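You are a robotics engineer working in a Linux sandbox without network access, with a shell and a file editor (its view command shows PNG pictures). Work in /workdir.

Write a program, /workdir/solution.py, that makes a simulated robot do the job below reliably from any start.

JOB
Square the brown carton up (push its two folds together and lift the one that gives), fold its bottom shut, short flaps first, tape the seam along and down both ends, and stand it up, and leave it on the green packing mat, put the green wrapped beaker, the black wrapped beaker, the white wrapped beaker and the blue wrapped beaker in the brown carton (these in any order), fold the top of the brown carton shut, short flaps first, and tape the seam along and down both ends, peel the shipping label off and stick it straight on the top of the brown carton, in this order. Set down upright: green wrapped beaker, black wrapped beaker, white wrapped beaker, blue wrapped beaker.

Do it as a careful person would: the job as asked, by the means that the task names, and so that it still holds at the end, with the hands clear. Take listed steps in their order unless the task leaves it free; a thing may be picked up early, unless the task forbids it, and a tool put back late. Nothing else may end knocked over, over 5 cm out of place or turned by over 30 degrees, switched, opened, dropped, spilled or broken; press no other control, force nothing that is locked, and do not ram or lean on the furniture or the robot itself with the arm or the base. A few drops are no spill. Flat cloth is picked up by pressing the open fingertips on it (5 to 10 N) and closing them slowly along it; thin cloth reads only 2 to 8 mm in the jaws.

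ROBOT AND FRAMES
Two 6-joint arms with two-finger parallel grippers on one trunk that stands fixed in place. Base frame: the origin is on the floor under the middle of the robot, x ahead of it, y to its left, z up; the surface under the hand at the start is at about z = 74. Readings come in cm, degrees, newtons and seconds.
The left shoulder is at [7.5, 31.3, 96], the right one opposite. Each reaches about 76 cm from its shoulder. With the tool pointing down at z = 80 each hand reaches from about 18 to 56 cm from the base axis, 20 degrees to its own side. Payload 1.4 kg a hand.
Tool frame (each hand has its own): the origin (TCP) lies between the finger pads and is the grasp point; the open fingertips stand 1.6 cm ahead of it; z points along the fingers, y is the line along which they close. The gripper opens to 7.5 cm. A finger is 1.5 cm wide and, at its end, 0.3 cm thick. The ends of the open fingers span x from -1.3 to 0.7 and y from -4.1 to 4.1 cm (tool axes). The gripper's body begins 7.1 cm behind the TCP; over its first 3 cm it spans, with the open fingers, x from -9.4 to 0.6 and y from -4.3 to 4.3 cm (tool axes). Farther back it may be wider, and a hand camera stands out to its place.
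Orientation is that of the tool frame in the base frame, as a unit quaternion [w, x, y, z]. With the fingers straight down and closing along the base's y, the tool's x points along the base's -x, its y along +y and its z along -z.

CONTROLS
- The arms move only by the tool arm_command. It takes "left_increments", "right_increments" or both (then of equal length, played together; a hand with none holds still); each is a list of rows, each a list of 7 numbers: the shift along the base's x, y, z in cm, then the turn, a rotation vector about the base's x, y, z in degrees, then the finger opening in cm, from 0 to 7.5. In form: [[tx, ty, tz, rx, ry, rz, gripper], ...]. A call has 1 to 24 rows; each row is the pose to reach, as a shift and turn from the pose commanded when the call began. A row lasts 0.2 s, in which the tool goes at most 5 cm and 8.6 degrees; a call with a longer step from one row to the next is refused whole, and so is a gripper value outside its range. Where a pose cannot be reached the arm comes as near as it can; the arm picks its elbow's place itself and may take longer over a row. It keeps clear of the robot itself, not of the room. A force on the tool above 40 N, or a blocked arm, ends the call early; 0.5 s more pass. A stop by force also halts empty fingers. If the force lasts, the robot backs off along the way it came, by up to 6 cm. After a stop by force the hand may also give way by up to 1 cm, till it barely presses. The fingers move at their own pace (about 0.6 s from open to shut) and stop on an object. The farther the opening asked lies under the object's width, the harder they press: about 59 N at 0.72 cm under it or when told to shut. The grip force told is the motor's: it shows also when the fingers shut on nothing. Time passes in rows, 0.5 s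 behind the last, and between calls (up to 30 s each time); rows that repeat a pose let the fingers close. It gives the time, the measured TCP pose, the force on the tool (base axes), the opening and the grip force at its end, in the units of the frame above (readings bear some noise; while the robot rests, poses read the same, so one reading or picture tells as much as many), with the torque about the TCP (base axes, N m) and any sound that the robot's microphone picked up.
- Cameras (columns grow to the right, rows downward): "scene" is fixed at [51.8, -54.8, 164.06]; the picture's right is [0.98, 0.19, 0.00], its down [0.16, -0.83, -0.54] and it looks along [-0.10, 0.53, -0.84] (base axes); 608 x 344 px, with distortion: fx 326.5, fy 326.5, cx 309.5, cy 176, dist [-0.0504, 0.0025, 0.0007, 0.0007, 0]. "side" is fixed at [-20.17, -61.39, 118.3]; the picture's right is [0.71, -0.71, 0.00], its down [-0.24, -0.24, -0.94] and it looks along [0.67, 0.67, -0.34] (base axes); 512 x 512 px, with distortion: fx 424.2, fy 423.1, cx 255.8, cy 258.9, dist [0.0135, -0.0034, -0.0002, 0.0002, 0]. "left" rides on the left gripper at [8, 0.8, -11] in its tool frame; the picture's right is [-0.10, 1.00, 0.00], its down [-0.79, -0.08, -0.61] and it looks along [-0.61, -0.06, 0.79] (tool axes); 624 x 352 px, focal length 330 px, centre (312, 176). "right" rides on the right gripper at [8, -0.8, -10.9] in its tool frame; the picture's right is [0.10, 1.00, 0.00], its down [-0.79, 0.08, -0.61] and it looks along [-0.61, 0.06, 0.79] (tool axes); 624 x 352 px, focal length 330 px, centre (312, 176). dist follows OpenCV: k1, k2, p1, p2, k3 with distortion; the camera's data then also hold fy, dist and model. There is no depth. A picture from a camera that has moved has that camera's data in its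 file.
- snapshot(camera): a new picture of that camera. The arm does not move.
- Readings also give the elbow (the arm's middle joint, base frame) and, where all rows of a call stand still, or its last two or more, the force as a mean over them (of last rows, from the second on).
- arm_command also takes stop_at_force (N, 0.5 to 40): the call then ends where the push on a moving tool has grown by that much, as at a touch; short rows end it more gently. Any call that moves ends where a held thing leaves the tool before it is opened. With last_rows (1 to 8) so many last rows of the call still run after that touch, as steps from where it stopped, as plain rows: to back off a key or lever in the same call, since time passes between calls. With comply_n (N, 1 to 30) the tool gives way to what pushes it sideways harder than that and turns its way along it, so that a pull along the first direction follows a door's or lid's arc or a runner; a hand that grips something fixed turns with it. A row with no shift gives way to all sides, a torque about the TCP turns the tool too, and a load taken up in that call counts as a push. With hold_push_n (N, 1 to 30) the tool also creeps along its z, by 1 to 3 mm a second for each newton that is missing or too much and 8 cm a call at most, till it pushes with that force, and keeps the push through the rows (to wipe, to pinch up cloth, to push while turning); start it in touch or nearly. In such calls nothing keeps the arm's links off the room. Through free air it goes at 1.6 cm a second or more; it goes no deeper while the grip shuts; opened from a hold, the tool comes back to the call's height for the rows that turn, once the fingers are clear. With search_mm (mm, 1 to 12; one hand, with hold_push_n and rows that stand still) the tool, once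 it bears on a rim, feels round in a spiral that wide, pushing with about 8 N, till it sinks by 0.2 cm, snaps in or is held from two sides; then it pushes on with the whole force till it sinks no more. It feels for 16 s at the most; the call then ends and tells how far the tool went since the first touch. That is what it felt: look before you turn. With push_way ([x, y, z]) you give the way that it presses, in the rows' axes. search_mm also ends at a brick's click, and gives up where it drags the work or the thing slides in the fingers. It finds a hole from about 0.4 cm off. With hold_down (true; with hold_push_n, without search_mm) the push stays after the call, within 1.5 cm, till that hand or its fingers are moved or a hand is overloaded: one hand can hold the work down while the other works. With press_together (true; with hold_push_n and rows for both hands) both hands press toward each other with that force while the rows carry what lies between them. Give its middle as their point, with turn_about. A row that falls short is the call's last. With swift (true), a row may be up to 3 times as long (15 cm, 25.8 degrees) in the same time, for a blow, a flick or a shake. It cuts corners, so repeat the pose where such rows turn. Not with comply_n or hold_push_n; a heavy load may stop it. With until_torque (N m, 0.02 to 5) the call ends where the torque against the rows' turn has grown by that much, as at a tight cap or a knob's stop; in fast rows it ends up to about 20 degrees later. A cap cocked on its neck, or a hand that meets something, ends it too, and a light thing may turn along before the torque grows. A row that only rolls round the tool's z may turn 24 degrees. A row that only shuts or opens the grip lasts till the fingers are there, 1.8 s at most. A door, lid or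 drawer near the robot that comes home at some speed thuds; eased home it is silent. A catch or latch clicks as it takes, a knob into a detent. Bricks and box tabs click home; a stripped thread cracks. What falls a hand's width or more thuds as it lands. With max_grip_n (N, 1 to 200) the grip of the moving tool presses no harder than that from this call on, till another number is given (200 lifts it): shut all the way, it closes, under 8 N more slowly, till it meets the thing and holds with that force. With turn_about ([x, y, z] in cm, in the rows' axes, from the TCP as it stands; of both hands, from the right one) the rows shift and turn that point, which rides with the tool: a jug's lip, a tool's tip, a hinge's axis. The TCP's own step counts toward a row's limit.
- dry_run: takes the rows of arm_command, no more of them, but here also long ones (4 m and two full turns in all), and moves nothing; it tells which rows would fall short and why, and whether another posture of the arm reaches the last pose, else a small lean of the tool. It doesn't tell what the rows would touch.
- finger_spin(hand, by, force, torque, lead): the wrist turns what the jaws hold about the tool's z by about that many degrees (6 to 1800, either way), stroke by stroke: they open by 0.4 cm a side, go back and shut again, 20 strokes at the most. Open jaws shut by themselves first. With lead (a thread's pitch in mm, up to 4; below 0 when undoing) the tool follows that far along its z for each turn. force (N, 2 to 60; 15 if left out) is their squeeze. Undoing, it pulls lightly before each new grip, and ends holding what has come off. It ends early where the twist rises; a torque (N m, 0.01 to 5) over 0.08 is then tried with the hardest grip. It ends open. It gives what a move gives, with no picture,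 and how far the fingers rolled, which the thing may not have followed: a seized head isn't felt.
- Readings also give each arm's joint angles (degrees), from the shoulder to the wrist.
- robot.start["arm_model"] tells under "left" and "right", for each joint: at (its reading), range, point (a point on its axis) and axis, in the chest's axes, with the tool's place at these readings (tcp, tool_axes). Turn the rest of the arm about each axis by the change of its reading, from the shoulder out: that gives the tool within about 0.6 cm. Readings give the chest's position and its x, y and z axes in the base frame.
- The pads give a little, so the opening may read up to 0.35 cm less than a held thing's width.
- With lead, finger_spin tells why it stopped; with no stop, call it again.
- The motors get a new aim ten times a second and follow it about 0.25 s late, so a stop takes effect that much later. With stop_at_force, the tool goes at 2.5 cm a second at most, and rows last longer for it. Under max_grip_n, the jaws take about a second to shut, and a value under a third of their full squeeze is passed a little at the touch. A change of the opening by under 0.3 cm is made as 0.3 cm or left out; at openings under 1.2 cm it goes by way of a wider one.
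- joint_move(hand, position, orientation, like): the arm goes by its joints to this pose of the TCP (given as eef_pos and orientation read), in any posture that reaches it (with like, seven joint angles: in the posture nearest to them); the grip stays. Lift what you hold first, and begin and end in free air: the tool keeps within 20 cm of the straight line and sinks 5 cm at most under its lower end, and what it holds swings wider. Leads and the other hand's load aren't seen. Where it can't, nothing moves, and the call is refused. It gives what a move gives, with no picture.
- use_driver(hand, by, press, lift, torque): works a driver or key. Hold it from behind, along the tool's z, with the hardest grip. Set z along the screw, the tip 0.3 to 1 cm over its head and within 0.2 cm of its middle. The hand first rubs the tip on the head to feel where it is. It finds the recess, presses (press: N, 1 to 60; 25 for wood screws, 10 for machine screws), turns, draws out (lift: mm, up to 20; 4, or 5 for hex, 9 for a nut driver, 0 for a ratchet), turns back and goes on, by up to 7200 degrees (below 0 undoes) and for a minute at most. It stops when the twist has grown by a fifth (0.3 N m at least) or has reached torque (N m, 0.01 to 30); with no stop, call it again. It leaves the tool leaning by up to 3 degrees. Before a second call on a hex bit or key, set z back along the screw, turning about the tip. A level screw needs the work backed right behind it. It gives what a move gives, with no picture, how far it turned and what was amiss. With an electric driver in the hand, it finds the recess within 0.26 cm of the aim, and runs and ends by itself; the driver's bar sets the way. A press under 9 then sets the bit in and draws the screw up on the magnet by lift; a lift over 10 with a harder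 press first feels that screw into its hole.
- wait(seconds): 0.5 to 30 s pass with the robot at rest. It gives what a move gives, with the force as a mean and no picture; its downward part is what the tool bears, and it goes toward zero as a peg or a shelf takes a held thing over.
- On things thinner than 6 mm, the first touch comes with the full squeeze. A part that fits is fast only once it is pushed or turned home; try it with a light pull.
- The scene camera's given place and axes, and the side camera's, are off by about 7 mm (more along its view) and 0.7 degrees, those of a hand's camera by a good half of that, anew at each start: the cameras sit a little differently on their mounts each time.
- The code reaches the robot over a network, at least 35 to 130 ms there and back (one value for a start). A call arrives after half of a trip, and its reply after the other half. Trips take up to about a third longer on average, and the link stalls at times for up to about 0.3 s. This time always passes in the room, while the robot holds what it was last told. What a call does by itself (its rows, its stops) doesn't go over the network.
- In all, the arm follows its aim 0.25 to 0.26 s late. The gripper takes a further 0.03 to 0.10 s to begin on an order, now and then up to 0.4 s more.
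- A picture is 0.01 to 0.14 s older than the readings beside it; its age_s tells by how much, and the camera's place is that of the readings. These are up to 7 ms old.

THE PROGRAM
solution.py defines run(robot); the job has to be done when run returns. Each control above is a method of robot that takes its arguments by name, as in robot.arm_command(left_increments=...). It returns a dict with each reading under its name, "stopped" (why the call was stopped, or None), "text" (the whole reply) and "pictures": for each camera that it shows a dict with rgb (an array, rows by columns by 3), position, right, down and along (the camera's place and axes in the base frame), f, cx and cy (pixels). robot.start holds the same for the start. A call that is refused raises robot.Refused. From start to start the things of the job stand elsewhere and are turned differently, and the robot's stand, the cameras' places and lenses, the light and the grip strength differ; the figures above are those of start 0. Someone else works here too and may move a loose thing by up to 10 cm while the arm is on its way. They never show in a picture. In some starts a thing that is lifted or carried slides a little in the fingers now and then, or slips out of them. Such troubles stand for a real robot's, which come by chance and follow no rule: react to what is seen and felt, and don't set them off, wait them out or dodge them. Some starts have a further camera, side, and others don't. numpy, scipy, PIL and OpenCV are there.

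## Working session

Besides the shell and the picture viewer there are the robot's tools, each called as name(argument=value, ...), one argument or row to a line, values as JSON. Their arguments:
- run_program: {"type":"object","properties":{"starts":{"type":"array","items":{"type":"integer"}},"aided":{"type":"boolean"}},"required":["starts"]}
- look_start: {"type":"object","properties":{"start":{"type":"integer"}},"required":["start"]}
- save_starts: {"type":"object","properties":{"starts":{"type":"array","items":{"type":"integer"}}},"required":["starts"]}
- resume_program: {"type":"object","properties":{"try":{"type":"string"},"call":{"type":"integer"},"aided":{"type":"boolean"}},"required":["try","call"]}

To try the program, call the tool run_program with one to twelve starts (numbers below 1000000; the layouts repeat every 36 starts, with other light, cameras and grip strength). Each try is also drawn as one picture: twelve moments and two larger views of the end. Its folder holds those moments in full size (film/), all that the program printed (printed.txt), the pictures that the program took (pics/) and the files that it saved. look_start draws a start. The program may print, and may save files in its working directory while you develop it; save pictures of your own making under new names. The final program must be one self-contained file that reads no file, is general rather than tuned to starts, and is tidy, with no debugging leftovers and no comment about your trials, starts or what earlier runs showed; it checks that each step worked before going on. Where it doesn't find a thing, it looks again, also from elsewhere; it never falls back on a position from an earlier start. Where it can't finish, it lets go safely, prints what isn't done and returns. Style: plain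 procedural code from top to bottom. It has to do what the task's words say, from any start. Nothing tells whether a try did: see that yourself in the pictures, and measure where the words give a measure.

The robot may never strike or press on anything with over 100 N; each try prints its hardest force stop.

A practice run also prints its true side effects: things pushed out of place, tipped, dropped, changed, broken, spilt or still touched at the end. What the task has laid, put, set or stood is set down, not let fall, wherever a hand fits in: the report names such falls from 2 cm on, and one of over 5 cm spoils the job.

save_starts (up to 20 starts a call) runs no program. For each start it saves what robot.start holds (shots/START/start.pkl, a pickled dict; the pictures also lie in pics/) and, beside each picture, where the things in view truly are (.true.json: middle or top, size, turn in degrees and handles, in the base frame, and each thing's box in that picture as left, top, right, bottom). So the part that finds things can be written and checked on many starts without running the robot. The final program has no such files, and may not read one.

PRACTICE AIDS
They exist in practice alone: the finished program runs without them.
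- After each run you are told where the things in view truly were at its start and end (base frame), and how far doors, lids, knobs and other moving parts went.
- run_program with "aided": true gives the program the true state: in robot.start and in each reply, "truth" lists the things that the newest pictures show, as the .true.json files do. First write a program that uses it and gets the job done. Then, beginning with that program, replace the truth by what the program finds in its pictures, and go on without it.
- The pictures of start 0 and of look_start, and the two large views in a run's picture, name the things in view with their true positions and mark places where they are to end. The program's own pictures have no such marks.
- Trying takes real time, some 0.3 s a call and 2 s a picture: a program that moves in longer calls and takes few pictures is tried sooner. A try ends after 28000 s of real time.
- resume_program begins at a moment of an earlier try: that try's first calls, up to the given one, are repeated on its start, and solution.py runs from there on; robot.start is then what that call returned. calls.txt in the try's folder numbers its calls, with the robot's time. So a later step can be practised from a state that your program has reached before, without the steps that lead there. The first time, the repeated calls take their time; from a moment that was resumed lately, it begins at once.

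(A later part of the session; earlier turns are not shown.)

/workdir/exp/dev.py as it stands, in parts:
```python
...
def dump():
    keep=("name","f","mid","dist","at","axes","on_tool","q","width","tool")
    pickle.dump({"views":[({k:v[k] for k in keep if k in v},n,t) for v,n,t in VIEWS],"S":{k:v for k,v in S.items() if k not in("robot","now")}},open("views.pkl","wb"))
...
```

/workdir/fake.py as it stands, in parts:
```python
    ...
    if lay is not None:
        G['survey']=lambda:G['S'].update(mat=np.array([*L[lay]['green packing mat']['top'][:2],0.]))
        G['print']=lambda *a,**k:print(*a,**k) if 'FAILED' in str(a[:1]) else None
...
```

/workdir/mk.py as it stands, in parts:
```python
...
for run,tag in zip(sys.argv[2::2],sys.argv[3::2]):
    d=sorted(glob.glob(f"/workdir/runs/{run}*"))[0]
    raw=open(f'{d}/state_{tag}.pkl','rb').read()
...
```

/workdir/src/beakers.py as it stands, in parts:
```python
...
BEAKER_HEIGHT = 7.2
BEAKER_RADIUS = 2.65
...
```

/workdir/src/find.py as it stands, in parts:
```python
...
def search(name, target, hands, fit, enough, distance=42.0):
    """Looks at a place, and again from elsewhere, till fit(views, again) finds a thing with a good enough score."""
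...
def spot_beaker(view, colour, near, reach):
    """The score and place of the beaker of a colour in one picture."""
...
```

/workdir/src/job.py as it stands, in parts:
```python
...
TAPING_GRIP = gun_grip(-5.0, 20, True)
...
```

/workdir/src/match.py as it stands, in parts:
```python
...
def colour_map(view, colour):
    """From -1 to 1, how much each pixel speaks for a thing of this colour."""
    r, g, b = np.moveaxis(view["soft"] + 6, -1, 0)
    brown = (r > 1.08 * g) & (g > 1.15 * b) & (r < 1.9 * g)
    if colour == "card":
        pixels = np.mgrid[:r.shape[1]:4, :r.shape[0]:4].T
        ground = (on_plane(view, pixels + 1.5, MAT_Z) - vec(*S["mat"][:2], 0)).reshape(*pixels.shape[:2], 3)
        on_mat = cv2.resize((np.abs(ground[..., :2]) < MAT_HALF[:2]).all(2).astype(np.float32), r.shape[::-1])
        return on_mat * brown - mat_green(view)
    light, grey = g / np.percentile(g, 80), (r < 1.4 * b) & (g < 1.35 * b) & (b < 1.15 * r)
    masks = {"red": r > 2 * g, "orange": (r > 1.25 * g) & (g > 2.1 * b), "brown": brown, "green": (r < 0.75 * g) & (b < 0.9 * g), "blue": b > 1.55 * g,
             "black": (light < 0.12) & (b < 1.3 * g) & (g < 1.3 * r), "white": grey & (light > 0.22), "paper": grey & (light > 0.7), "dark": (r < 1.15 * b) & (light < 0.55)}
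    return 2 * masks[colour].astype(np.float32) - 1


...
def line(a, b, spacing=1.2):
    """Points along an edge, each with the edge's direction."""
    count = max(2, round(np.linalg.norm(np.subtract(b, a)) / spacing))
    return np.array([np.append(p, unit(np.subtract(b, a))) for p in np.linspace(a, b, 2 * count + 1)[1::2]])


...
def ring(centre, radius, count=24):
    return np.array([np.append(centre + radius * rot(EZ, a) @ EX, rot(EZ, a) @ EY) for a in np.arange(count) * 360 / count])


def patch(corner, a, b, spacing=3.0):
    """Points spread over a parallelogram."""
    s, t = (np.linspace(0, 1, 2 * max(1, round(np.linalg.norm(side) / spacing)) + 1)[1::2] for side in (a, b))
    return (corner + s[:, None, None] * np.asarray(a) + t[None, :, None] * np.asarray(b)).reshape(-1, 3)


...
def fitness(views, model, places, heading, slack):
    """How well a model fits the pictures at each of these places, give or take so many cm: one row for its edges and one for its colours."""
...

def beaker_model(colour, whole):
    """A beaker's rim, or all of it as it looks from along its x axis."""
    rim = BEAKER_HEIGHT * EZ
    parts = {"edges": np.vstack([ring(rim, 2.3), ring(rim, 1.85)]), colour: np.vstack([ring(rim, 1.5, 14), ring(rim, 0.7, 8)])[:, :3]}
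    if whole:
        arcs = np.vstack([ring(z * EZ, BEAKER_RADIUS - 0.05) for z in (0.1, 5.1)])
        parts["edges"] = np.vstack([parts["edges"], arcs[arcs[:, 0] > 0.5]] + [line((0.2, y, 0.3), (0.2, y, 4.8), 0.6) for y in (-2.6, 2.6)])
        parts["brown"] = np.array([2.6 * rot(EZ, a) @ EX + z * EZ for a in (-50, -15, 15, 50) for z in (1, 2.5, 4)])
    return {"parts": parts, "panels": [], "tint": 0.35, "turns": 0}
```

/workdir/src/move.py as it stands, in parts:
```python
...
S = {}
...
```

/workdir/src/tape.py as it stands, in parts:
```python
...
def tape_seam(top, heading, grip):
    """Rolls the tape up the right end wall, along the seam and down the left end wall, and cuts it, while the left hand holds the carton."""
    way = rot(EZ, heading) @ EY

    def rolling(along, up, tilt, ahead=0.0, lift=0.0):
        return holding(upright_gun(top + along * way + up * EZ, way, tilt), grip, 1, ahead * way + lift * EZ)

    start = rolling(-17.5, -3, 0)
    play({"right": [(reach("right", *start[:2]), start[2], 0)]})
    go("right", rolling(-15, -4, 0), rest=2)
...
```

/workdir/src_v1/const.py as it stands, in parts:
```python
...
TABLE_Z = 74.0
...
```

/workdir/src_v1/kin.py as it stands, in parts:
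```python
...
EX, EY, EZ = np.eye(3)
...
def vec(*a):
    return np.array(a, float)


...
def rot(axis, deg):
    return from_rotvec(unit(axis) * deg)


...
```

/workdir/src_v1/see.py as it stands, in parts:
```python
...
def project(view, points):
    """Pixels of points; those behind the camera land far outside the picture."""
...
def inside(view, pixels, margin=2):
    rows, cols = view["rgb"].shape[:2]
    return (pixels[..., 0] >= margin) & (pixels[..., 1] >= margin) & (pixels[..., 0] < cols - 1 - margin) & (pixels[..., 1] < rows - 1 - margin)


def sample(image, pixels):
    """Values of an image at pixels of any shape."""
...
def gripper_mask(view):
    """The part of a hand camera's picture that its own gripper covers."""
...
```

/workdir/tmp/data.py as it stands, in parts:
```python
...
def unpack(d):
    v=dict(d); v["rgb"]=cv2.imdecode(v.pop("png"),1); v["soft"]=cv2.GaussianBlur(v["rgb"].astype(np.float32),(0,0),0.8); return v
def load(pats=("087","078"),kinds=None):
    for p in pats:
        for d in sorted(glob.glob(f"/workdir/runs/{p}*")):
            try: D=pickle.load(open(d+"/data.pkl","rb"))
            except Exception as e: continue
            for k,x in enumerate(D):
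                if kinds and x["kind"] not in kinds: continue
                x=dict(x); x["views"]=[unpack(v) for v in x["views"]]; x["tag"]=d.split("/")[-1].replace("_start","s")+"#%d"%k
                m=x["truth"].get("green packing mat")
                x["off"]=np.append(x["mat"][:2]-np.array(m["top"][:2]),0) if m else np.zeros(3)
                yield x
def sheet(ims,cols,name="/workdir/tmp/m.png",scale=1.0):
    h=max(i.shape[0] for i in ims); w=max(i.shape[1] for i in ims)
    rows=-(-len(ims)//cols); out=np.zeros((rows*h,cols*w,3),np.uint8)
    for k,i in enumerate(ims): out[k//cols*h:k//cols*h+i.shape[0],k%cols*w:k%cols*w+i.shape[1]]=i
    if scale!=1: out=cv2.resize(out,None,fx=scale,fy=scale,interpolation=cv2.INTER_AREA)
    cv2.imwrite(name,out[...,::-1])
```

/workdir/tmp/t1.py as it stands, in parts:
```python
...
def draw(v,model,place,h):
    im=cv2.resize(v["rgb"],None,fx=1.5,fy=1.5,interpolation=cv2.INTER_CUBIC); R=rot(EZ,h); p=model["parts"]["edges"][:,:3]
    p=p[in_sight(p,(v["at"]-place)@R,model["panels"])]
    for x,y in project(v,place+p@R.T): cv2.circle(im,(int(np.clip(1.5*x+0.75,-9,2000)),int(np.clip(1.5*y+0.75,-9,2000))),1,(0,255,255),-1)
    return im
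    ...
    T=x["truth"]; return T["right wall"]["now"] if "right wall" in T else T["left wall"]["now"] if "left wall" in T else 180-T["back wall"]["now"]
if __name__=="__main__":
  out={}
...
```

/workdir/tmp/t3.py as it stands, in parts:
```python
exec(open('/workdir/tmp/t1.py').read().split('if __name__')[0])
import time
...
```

```bash
cd /workdir && cat > tmp/d2.py <<'E'
exec(open('/workdir/tmp/t1.py').read().split('if __name__')[0])
def rec(run,kind=None):
    for d in sorted(glob.glob(f"/workdir/runs/{run}*")):
        try: D=pickle.load(open(d+"/data.pkl","rb"))
        except Exception: continue
        for k,x in enumerate(D):
            if kind and not re.search(kind,x["kind"]): continue
            x=dict(x); x["views"]=[unpack(v) for v in x["views"]]; x["tag"]=d.split("/")[-1].replace("_start","s")+"#%d"%k; S["mat"]=x["mat"]
            m=x["truth"].get("green packing mat"); x["off"]=np.append(x["mat"][:2]-np.array(m["top"][:2]),0) if m else np.zeros(3)
            yield x
def near(v,p,half=90,size=240,im=None):
    m=project(v,p); im=cv2.resize(v["rgb"],None,fx=1.5,fy=1.5,interpolation=cv2.INTER_CUBIC) if im is None else im
    return cv2.resize(cv2.getRectSubPix(im,(int(3*half),int(3*half)),(float(np.clip(1.5*m[0],0,900)),float(np.clip(1.5*m[1],0,500)))),(size,size),interpolation=cv2.INTER_AREA)
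def txt(im,s): cv2.putText(im,s,(3,14),0,0.45,(255,255,0),1,cv2.LINE_AA); return im
E
python3 - <<'E'
exec(open('/workdir/tmp/d2.py').read())
ims=[]
for run in ("088_start26","088_start29"):
    for x in rec(run,"^beakers"):
        b=x["truth"].get("black wrapped beaker"); v=x["views"][0]
        if b:
            p=vec(*b["centre"][:2],74)+x["off"]
            if inside(v,project(v,p+7*EZ),5) and len(ims)<8: r=spot_beaker(v,"black",p,3); ims.append(txt(near(v,p+5*EZ,50,im=draw(v,beaker_model("black",0),r[1],0)),"%s %.2f"%(x["tag"],r[0])))
for x in list(rec("088_start15","^white beaker"))[:4]:
    v=x["views"][0]; p=vec(24.6,32.4,74); ims.append(txt(near(v,p+5*EZ,70,im=draw(v,beaker_model("black",0),x["found"][1],0)),"%s %.2f"%(x["tag"],x["found"][0]))); print(x["found"])
for x in rec("088","^confirm .* beaker"):
    c=x["kind"].split()[1]; v=x["views"][0]; b=x["truth"].get(c+" wrapped beaker"); p=vec(*b["centre"][:2],74)+x["off"] if b else 0*EZ; f=x["found"]
    print(x["tag"],v["name"][0],c,"%.2f %.2f e%.1f"%(f[0],f[2],np.linalg.norm(f[1]-p)),end="; ")
    if f[2]<0.2 or f[0]>f[2]+0.1: ims.append(txt(near(v,p+5*EZ,110,im=draw(v,beaker_model("black",0),p,0)),"%s %.2f"%(x["tag"],f[2])))
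for x in rec("088","^inside green"):
    if len(ims)<28: v=x["views"][0]; ims.append(txt(near(v,x["box"]["at"]+vec(0,-4,8),70),x["tag"]))
sheet(ims,7)
E
```

```text
[np.float64(0.429302314365158), array([ 43.75, -20.59,  74.  ])]
[np.float64(0.3994185937824105), array([ 44.6 , -19.59,  74.  ])]
[np.float64(0.4017441751507177), array([ 43.05, -11.04,  74.  ])]
[np.float64(0.39732557055093404), array([ 43.35, -17.59,  74.  ])]
088s15#15 l blue 0.36 0.36 e0.4; 088s15#17 l green 0.35 0.35 e0.5; 088s2#6 l white 0.39 0.39 e0.1; 088s2#8 l green 0.35 0.35 e0.3; 088s2#51 l green 0.40 0.40 e0.0; 088s2#53 r green 0.20 0.20 e0.5; 088s2#58 r green 0.26 0.26 e0.6; 088s2#61 l white 0.36 0.36 e10.7; 088s2#63 r white 0.39 0.18 e8.0; 088s2#66 l blue 0.37 0.37 e0.1; 088s2#68 r blue 0.12 0.12 e14.6; 088s2#71 l black 0.41 0.41 e0.2; 088s2#73 r black 0.50 0.50 e0.5; 088s20#6 l green 0.32 0.32 e0.5; 088s20#8 l white 0.35 0.35 e0.2; 088s20#42 l green 0.39 0.28 e14.9; 088s20#48 l green 0.41 0.30 e8.6; 088s20#50 r green 0.29 0.29 e0.4; 088s20#53 l black 0.34 0.34 e0.8; 088s20#55 r black 0.53 0.53 e0.5; 088s20#58 l blue 0.35 0.35 e0.4; 088s20#60 r blue 0.16 0.16 e0.4; 088s20#65 r blue 0.16 0.16 e0.2; 088s20#68 l white 0.39 0.39 e0.5; 088s20#70 r white 0.38 0.19 e6.8; 088s4#6 l white 0.33 0.33 e0.1; 088s4#8 l green 0.35 0.35 e0.5; 088s4#48 l white 0.37 0.37 e0.2; 088s4#51 r white 0.34 0.09 e5.7; 088s4#57 r white 0.34 0.12 e5.5; 088s4#60 l blue 0.33 0.33 e0.2; 088s4#63 r blue 0.25 0.25 e0.7; 088s4#66 l black 0.38 0.38 e0.1; 088s4#69 r black 0.43 0.43 e11.8; 088s4#72 l green 0.35 0.35 e0.1; 088s4#75 r green 0.37 0.37 e0.9; 088s6#6 l blue 0.35 0.35 e0.3; 088s6#10 l blue 0.34 0.34 e0.3; 088s6#46 l green 0.44 0.44 e0.1; 088s6#48 r green 0.26 0.26 e0.2; 088s6#51 l white 0.40 0.40 e0.1; 088s6#55 r white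 0.38 0.14 e4.8; 088s6#66 r white 0.38 0.12 e6.4; 088s6#69 l blue 0.46 0.46 e0.3; 088s6#71 r blue 0.23 0.23 e0.3; 088s6#74 l black 0.43 0.43 e0.4; 088s6#76 r black 0.46 0.46 e0.1; 
```

View /workdir/tmp/m.png

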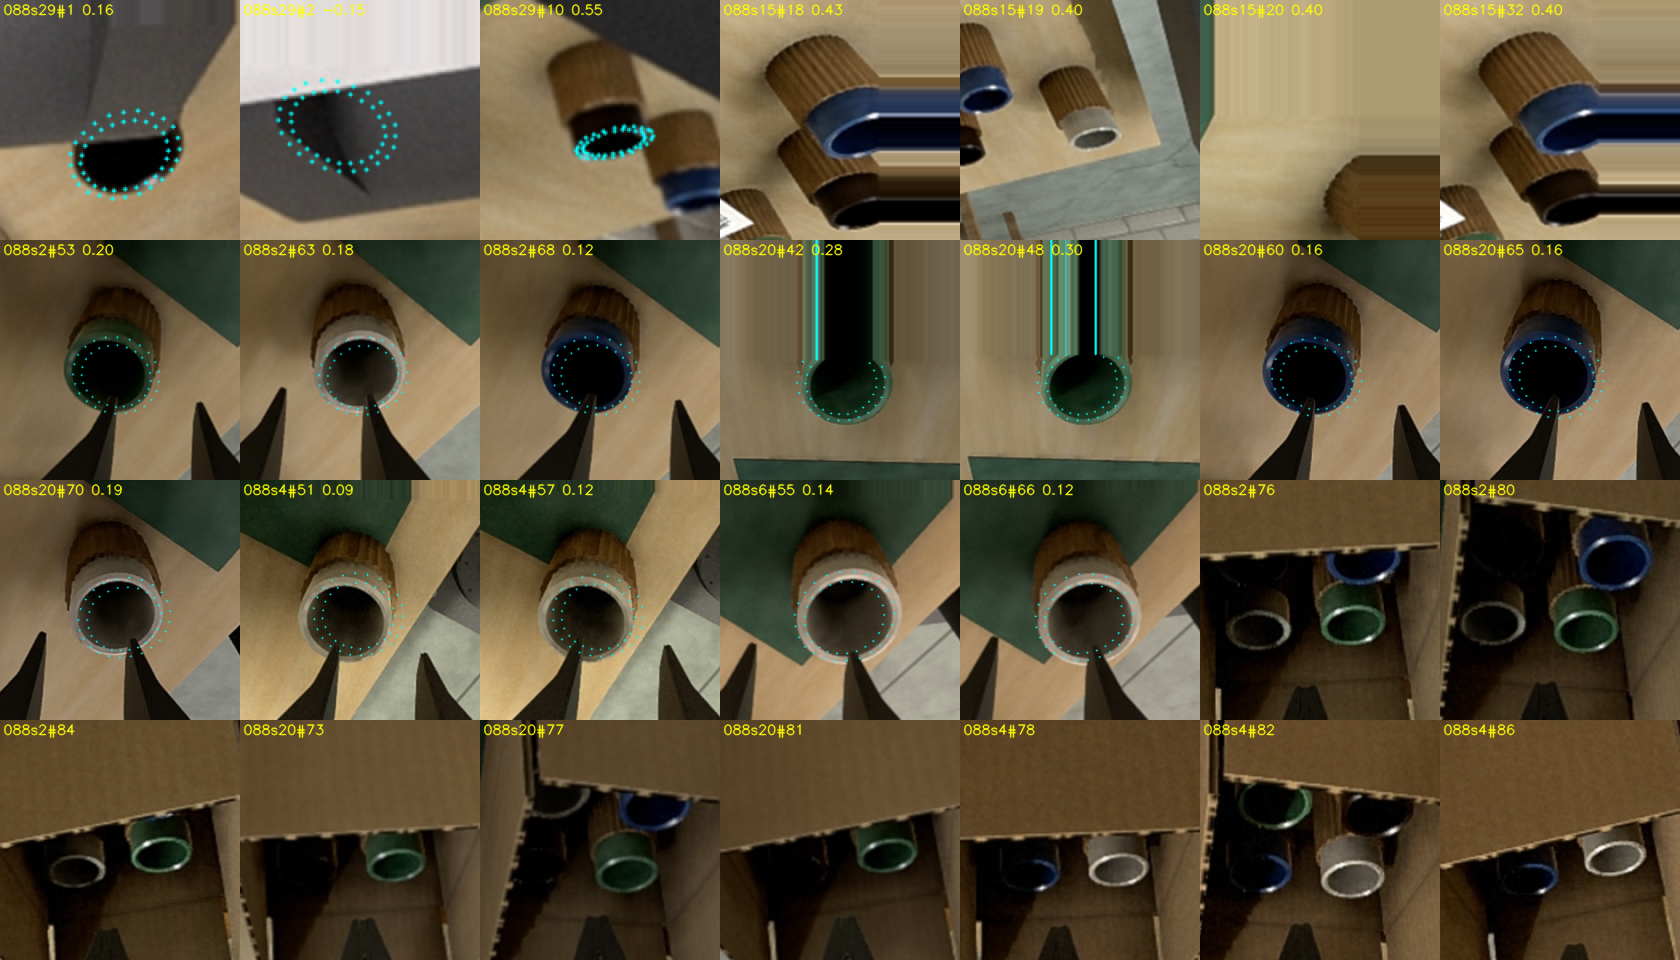

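```bash
cd /workdir && python3 - <<'E'
exec(open('/workdir/tmp/d2.py').read())
ims=[]
for run in ("088_start9","088_start4","088_start2","088_start20"):
    for x in list(rec(run,"^tape$"))[:2]:
        b=x["box"]; p=b["at"]+17*EZ-11*rot(EZ,b["heading"])@EY; v=x["views"][-1]
        ims.append(txt(near(v,p,70,300),x["tag"]+" %.1f"%x["found"]["right end"]))
        px=project(v,b["at"]+patch(17.87*EZ+vec(-1,-11.4,-2.8),2*EX,2*EZ,0.5)@rot(EZ,b["heading"]).T); print(x["tag"],np.median(sample(v["soft"],px),0))
        if len(ims)==1: ims.append(near(x["views"][0],b["at"]+17*EZ+8*rot(EZ,b["heading"])@EY,90,300))
sheet(ims,6)
ims=[]
for run in ("088_start9","088_start4"):
    X=list(rec(run,"in hand|confirm tape"))
    ims+=[txt(x["views"][0]["rgb"].copy(),x["tag"]+x["kind"]) for x in (X[:1]+X[1:5] if "9" in run else X[3:4])]
sheet(ims,3,"/workdir/tmp/m2.png",0.8)
for x in rec("088","^confirm (carton|tape|label)"):
    f=x["found"]; d=np.linalg.norm(f[1]-f[4])
    if d>1.0 or "carton" not in x["kind"]: print(x["tag"],x["kind"][8:11],"%.2f here %.2f d%.1f"%(f[0],f[3],d),end="; ")
E
```

```text
088s9#25 [98.38 66.1  30.88]
088s9#33 [108.82  66.33  31.34]
088s4#36 [131.91  90.24  48.2 ]
088s2#41 [85.45 49.76 15.64]
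088s20#30 [107.34  71.84  36.67]
088s20#30 [107.34  71.84  36.67]
088s2#22 tap 0.62 here 0.33 d0.4; 088s2#36 tap 0.53 here 0.11 d0.7; 088s20#16 tap 0.69 here 0.41 d0.4; 088s20#25 tap 0.53 here 0.52 d0.2; 088s20#33 car 0.32 here 0.10 d1.4; 088s4#18 tap 0.39 here 0.35 d0.1; 088s4#20 tap 0.38 here 0.35 d0.3; 088s4#31 tap 0.47 here 0.39 d0.2; 088s6#20 tap 0.78 here 0.71 d0.1; 088s6#29 tap 0.67 here 0.65 d0.2; 088s9#11 tap 0.67 here 0.22 d0.2; 088s9#20 tap 0.46 here 0.44 d0.2; 088s9#28 tap 0.46 here 0.46 d0.3; 088s9#36 tap 0.47 here 0.46 d0.2; 
```

View /workdir/tmp/m.png

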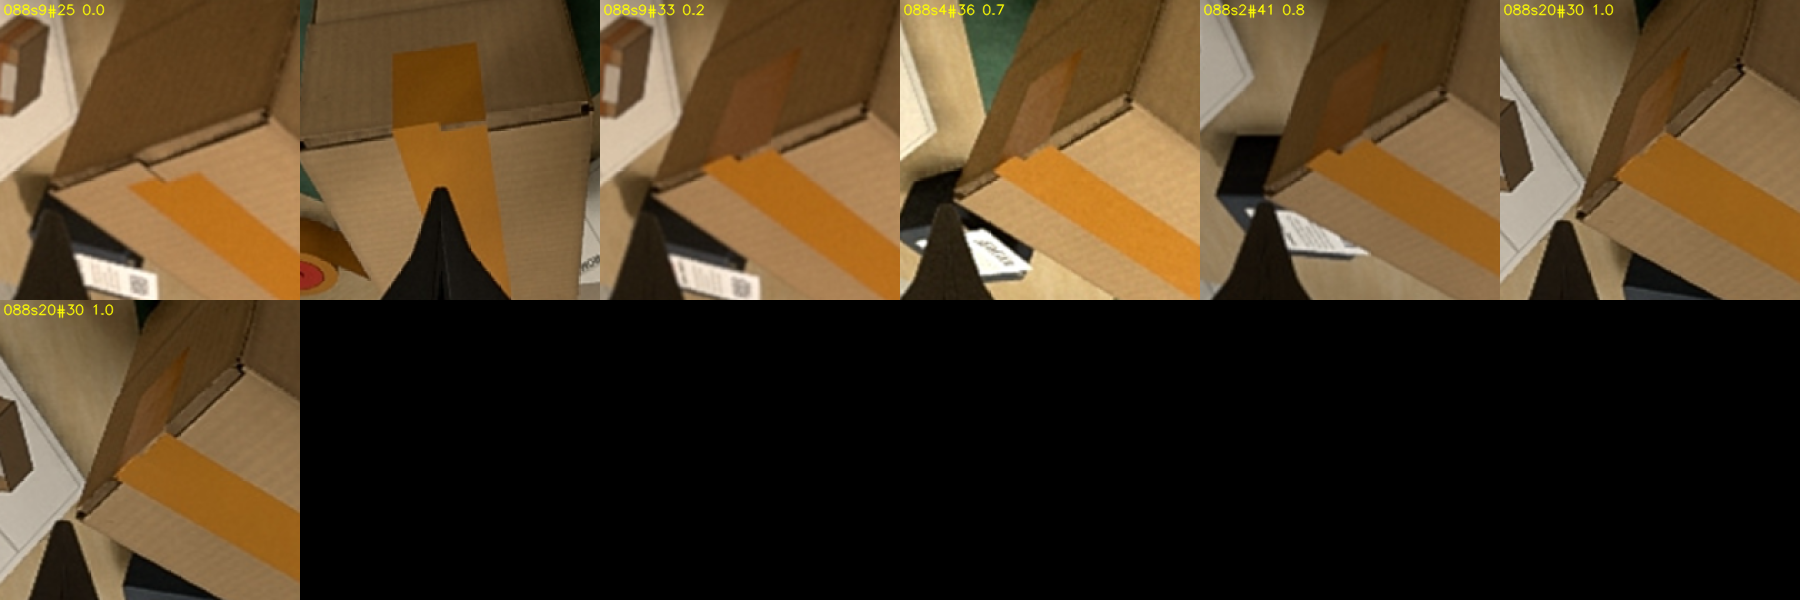

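View /workdir/tmp/m2.png

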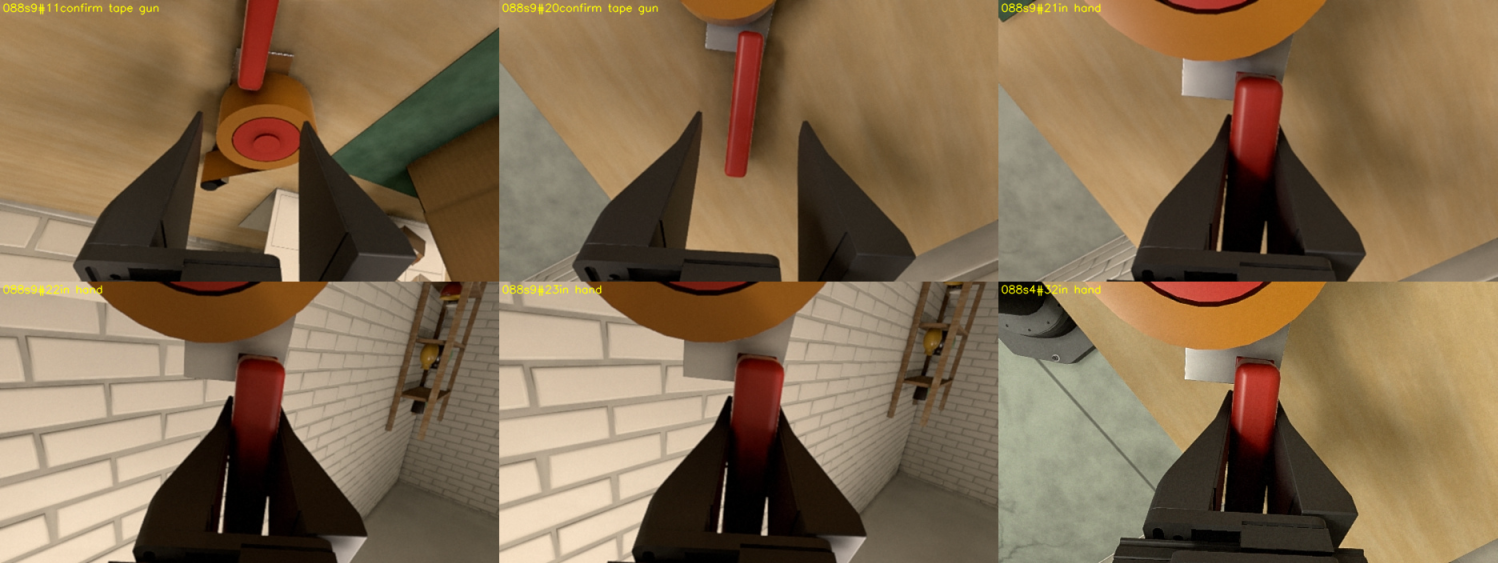

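```bash
cd /workdir && grep -hE "^#[0-9]+:" runs/088_start{9,4,20,6}/printed.txt | cut -c1-130; python3 - <<'E'
exec(open('/workdir/tmp/d2.py').read())
for x in rec("088","in hand"):
    g=x["truth"].get("red tape gun"); p,R=x["pose"]["right"]; grip=TAPING_GRIP; A=R@grip[1].T; c=p-A@grip[0]
    if g:
        b=x["box"]; Rb=rot(EZ,b["heading"])
        print(x["tag"],x["call"],"true-believed centre (across, along, up)",(np.array(g["centre"])+x["off"]-c)@Rb,"handle",(np.array(g["handles"][0])+x["off"]-c-A@vec(-9.3,-1.7,0))@Rb)
E
```

```text
#236:rr #239:rr #240:rrr #243:r #244:r #246:snap   bottom shut[44.1 -7.8] h49 s0 q0.49 e[-0.7 0.4] dh-1 th88 
#305:r #308:r #309:r #312:rrr #313:rrr #316:r #317:r #319:snap   bottom shut[44.2 -8.0] h51 s0 q0.47 e[-0.8 0.4] dh-1 th88 
#378:r #381:r #382:r #385:rrr #386:rrr #389:r #390:r #392:snap   bottom shut[44.3 -8.1] h51 s0 q0.46 e[-0.8 0.3] dh-1 th88 
#297:r #300:r #301:r #304:rrr #305:rrr #308:r #309:r #311:snap   bottom shut[47.7 -14.2] h49 s0 q0.44 e[1.1 -1.0] dh-2 th88 
#261:rr #263:r #264:r #265:r #268:rrr #269:rr #272:r #273:r #275:snap   bottom shut[43.4 -18.3] h51 s0 q0.51 e[0.2 -0.2] dh-0 th89
#277:r #280:r #281:rr #284:rr #285:rr #288:r #289:r #291:snap   bottom shut[43.4 -8.4] h50 s0 q0.51 e[-0.4 0.4] dh-0 th88 
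088s2#37 319 true-believed centre (across, along, up) [ 0.08  0.3  -0.14] handle [-0.05  0.26 -0.32]
088s2#38 324 true-believed centre (across, along, up) [-0.51  0.3  -0.08] handle [-0.43  0.32  0.02]
088s2#39 346 true-believed centre (across, along, up) [-0.29  0.48  0.03] handle [-0.24  0.41  0.05]
088s20#26 255 true-believed centre (across, along, up) [-0.04 -0.06 -0.26] handle [-0.11 -0.1  -0.32]
088s20#27 260 true-believed centre (across, along, up) [-0.24  0.16 -0.15] handle [-0.29  0.15 -0.16]
088s20#28 282 true-believed centre (across, along, up) [-0.05  0.38 -0.1 ] handle [-0.15  0.41 -0.08]
088s4#32 291 true-believed centre (across, along, up) [ 0.08  0.15 -0.08] handle [ 0.09 -0.06 -0.13]
088s4#33 296 true-believed centre (across, along, up) [-0.62  0.45  0.01] handle [-0.7   0.5  -0.01]
088s4#34 318 true-believed centre (across, along, up) [-0.98  1.53 -0.58] handle [-1.04  1.55 -0.55]
088s6#30 271 true-believed centre (across, along, up) [-0.02  0.27  0.1 ] handle [-0.03  0.34  0.14]
088s6#31 276 true-believed centre (across, along, up) [-0.51  0.08 -0.3 ] handle [-0.57  0.2  -0.31]
088s6#32 298 true-believed centre (across, along, up) [-0.39  0.51 -0.19] handle [-0.53  0.48 -0.17]
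088s9#21 226 true-believed centre (across, along, up) [ 0.23 -0.07 -0.31] handle [ 0.23 -0.03 -0.28]
088s9#22 231 true-believed centre (across, along, up) [-0.26 -0.09 -0.63] handle [-0.35 -0.08 -0.54]
088s9#23 253 true-believed centre (across, along, up) [-0.2   0.15 -0.6 ] handle [-0.39  0.08 -0.6 ]
088s9#29 299 true-believed centre (across, along, up) [-0.   -0.16  0.01] handle [-0.11 -0.1   0.07]
088s9#30 304 true-believed centre (across, along, up) [-0.62 -0.13 -0.25] handle [-0.71 -0.16 -0.17]
088s9#31 326 true-believed centre (across, along, up) [-0.55  0.29 -0.34] handle [-0.64  0.2  -0.23]
088s9#37 372 true-believed centre (across, along, up) [ 0.07 -0.12 -0.18] handle [ 0.05 -0.04 -0.15]
088s9#38 377 true-believed centre (across, along, up) [-0.38 -0.04 -0.36] handle [-0.54 -0.02 -0.29]
088s9#39 399 true-believed centre (across, along, up) [-0.34  0.23 -0.38] handle [-0.54  0.18 -0.38]
```

```bash
cd /workdir && python3 - <<'E'
def sub(f,a,b):
    s=open(f).read(); assert a in s,(f,a); open(f,'w').write(s.replace(a,b))
f='src/match.py'
s=open(f).read(); s=s[:s.index('def beaker_model')]+'''def beaker_model(colour, whole):
    """A beaker's rim, or all of it as it looks from along its x axis."""
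    def side(radius, heights):
        return np.array([radius * rot(EZ, a) @ EX + z * EZ for a in (-50, -25, 0, 25, 50) for z in heights])

    rim = BEAKER_HEIGHT * EZ
    parts = {"edges": np.vstack([ring(rim, 2.3), ring(rim, 1.85)]), colour: np.vstack([ring(rim, 2.05, 16), ring(rim, 1.4, 8)])[:, :3]}
    if whole:
        arcs = np.vstack([ring(z * EZ, BEAKER_RADIUS - 0.05) for z in (0.1, 5.1)])
        parts["edges"] = np.vstack([parts["edges"], arcs[arcs[:, 0] > 0.5]] + [line((0.2, y, 0.3), (0.2, y, 4.8), 0.6) for y in (-2.6, 2.6)])
        parts.update({colour: np.vstack([ring(rim, 2.05, 16)[:, :3], side(2.25, (6.1, 6.7))]), "brown": side(2.6, (1, 2.5, 4))})
    return {"parts": parts, "panels": [], "tint": 0.3, "turns": 0}
'''
open(f,'w').write(s)
sub(f,'''"green": (r < 0.75 * g) & (b < 0.9 * g), "blue": b > 1.55 * g,
             "black": (light < 0.12) & (b < 1.3 * g) & (g < 1.3 * r), "white": grey & (light > 0.22),''','''"green": (r < 0.85 * g) & (b < 0.95 * g), "blue": b > 1.2 * g,
             "black": (light < 0.22) & (b < 1.15 * g) & (g < 1.1 * r), "white": (r < 1.6 * b) & (g < 1.4 * b) & (b < 1.1 * r) & (light > 0.3),''')
E
cat > tmp/t3.py <<'E'
exec(open('/workdir/tmp/d2.py').read())
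E=[];K=[]
def gen():
    if sys.argv[1]=="a":
        for x in load(("087",),("beakers","beaker")): yield x
    else:
        for k,x in enumerate(rec("088","^(beakers|\w+ beaker|confirm \w+ beaker)$")):
            if "s15" not in x["tag"] or k%3==0: yield x
for x in gen():
    S["mat"]=m=x["mat"]
    for v in x["views"]:
      if v["name"]=="scene": continue
      for n,b in x["truth"].items():
        if "beaker" in n:
            p=vec(*b["centre"][:2],TABLE_Z)+x["off"]; c=n.split()[0]; px=project(v,p+ring(7.2*EZ,2.3)[:,:3]); 
            if b["centre"][2]>77.8: continue
            vis=(inside(v,px,2)&(sample(gripper_mask(v),px)==0)).mean()*inside(v,project(v,p+2*EZ))
            s,f=spot_beaker(v,c,vec(m[0],m[1]+30,TABLE_Z),24); eye=v["at"]-f
            e,col=fitness([v],beaker_model(c,True),f[None],np.degrees(np.arctan2(eye[1],eye[0])),0.055)[:,0]
            E.append((["green","blue","black","white"].index(c),vis,s,np.linalg.norm(f-p),np.linalg.norm(v["at"]-p),e,col,v["width"])); K.append(x["tag"])
pickle.dump((np.array(E),K),open("/workdir/tmp/bk_%s.pkl"%sys.argv[1],"wb"))
E
cat > tmp/t3b.py <<'E'
import pickle,numpy as np
np.set_printoptions(precision=2,suppress=True,linewidth=200)
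A=[pickle.load(open("/workdir/tmp/bk_%s.pkl"%k,"rb")) for k in "ab"]; E=np.vstack([a[0] for a in A]); K=np.array(A[0][1]+A[1][1])
for c in range(4):
    a=E[E[:,0]==c]; k=K[E[:,0]==c]; ok=a[:,3]<2.2; full=a[:,1]>0.85; P=lambda m,j,q:np.percentile(a[m,j],q)
    print(c,"true s",P(ok&full,2,(0,5,50)),"e",P(ok&full,5,(0,5,50)),"c",P(ok&full,6,(0,5,50)),"close s",P(ok&full&(a[:,7]>1),2,(0,50)),"| false s",P(~ok,2,(50,95,100)),"e",P(~ok&(a[:,2]>0.28),5,(50,100)) if (~ok&(a[:,2]>0.28)).any() else 0,"missed",list(k[full&~ok])[:6],"of",full.sum(), "worst",k[~ok][np.argsort(-a[~ok,2])[:2]])
E
python3 tmp/t3.py a & python3 tmp/t3.py b; wait; python3 tmp/t3b.py | sed 's/np.str_//g'
```

```text
0 true s [0.28 0.38 0.58] e [0.17 0.19 0.31] c [0.17 0.49 0.85] close s [0.37 0.47] | false s [0.26 0.32 0.43] e [0.05 0.41] missed [('088s29#4'), ('088s4#59')] of 86 worst ['088s29#4' '088s4#55']
1 true s [0.35 0.41 0.6 ] e [0.16 0.22 0.33] c [0.32 0.56 0.88] close s [0.35 0.56] | false s [0.22 0.32 0.35] e [0.39 0.42] missed [('088s15#36'), ('088s26#2'), ('088s29#2'), ('088s29#8')] of 99 worst ['088s2#48' '088s2#55']
2 true s [0.19 0.28 0.5 ] e [0.14 0.2  0.32] c [0.07 0.12 0.56] close s [0.38 0.48] | false s [0.25 0.38 0.42] e [0.11 0.41] missed [('087s6#36'), ('088s15#36'), ('088s29#1'), ('088s29#2'), ('088s29#10'), ('088s6#76')] of 62 worst ['088s6#48' '088s6#71']
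3 true s [0.31 0.41 0.66] e [0.16 0.18 0.36] c [0.27 0.71 1.  ] close s [0.37 0.58] | false s [0.34 0.55 0.66] e [0.09 0.39] missed [('087s33#23'), ('088s20#40'), ('088s20#49'), ('088s29#5')] of 95 worst ['088s29#5' '088s15#69']/workdir/tmp/t3.py:7: SyntaxWarning: invalid escape sequence '\w'
  for k,x in enumerate(rec("088","^(beakers|\w+ beaker|confirm \w+ beaker)$")):
/workdir/tmp/t3.py:7: SyntaxWarning: invalid escape sequence '\w'
  for k,x in enumerate(rec("088","^(beakers|\w+ beaker|confirm \w+ beaker)$")):
```

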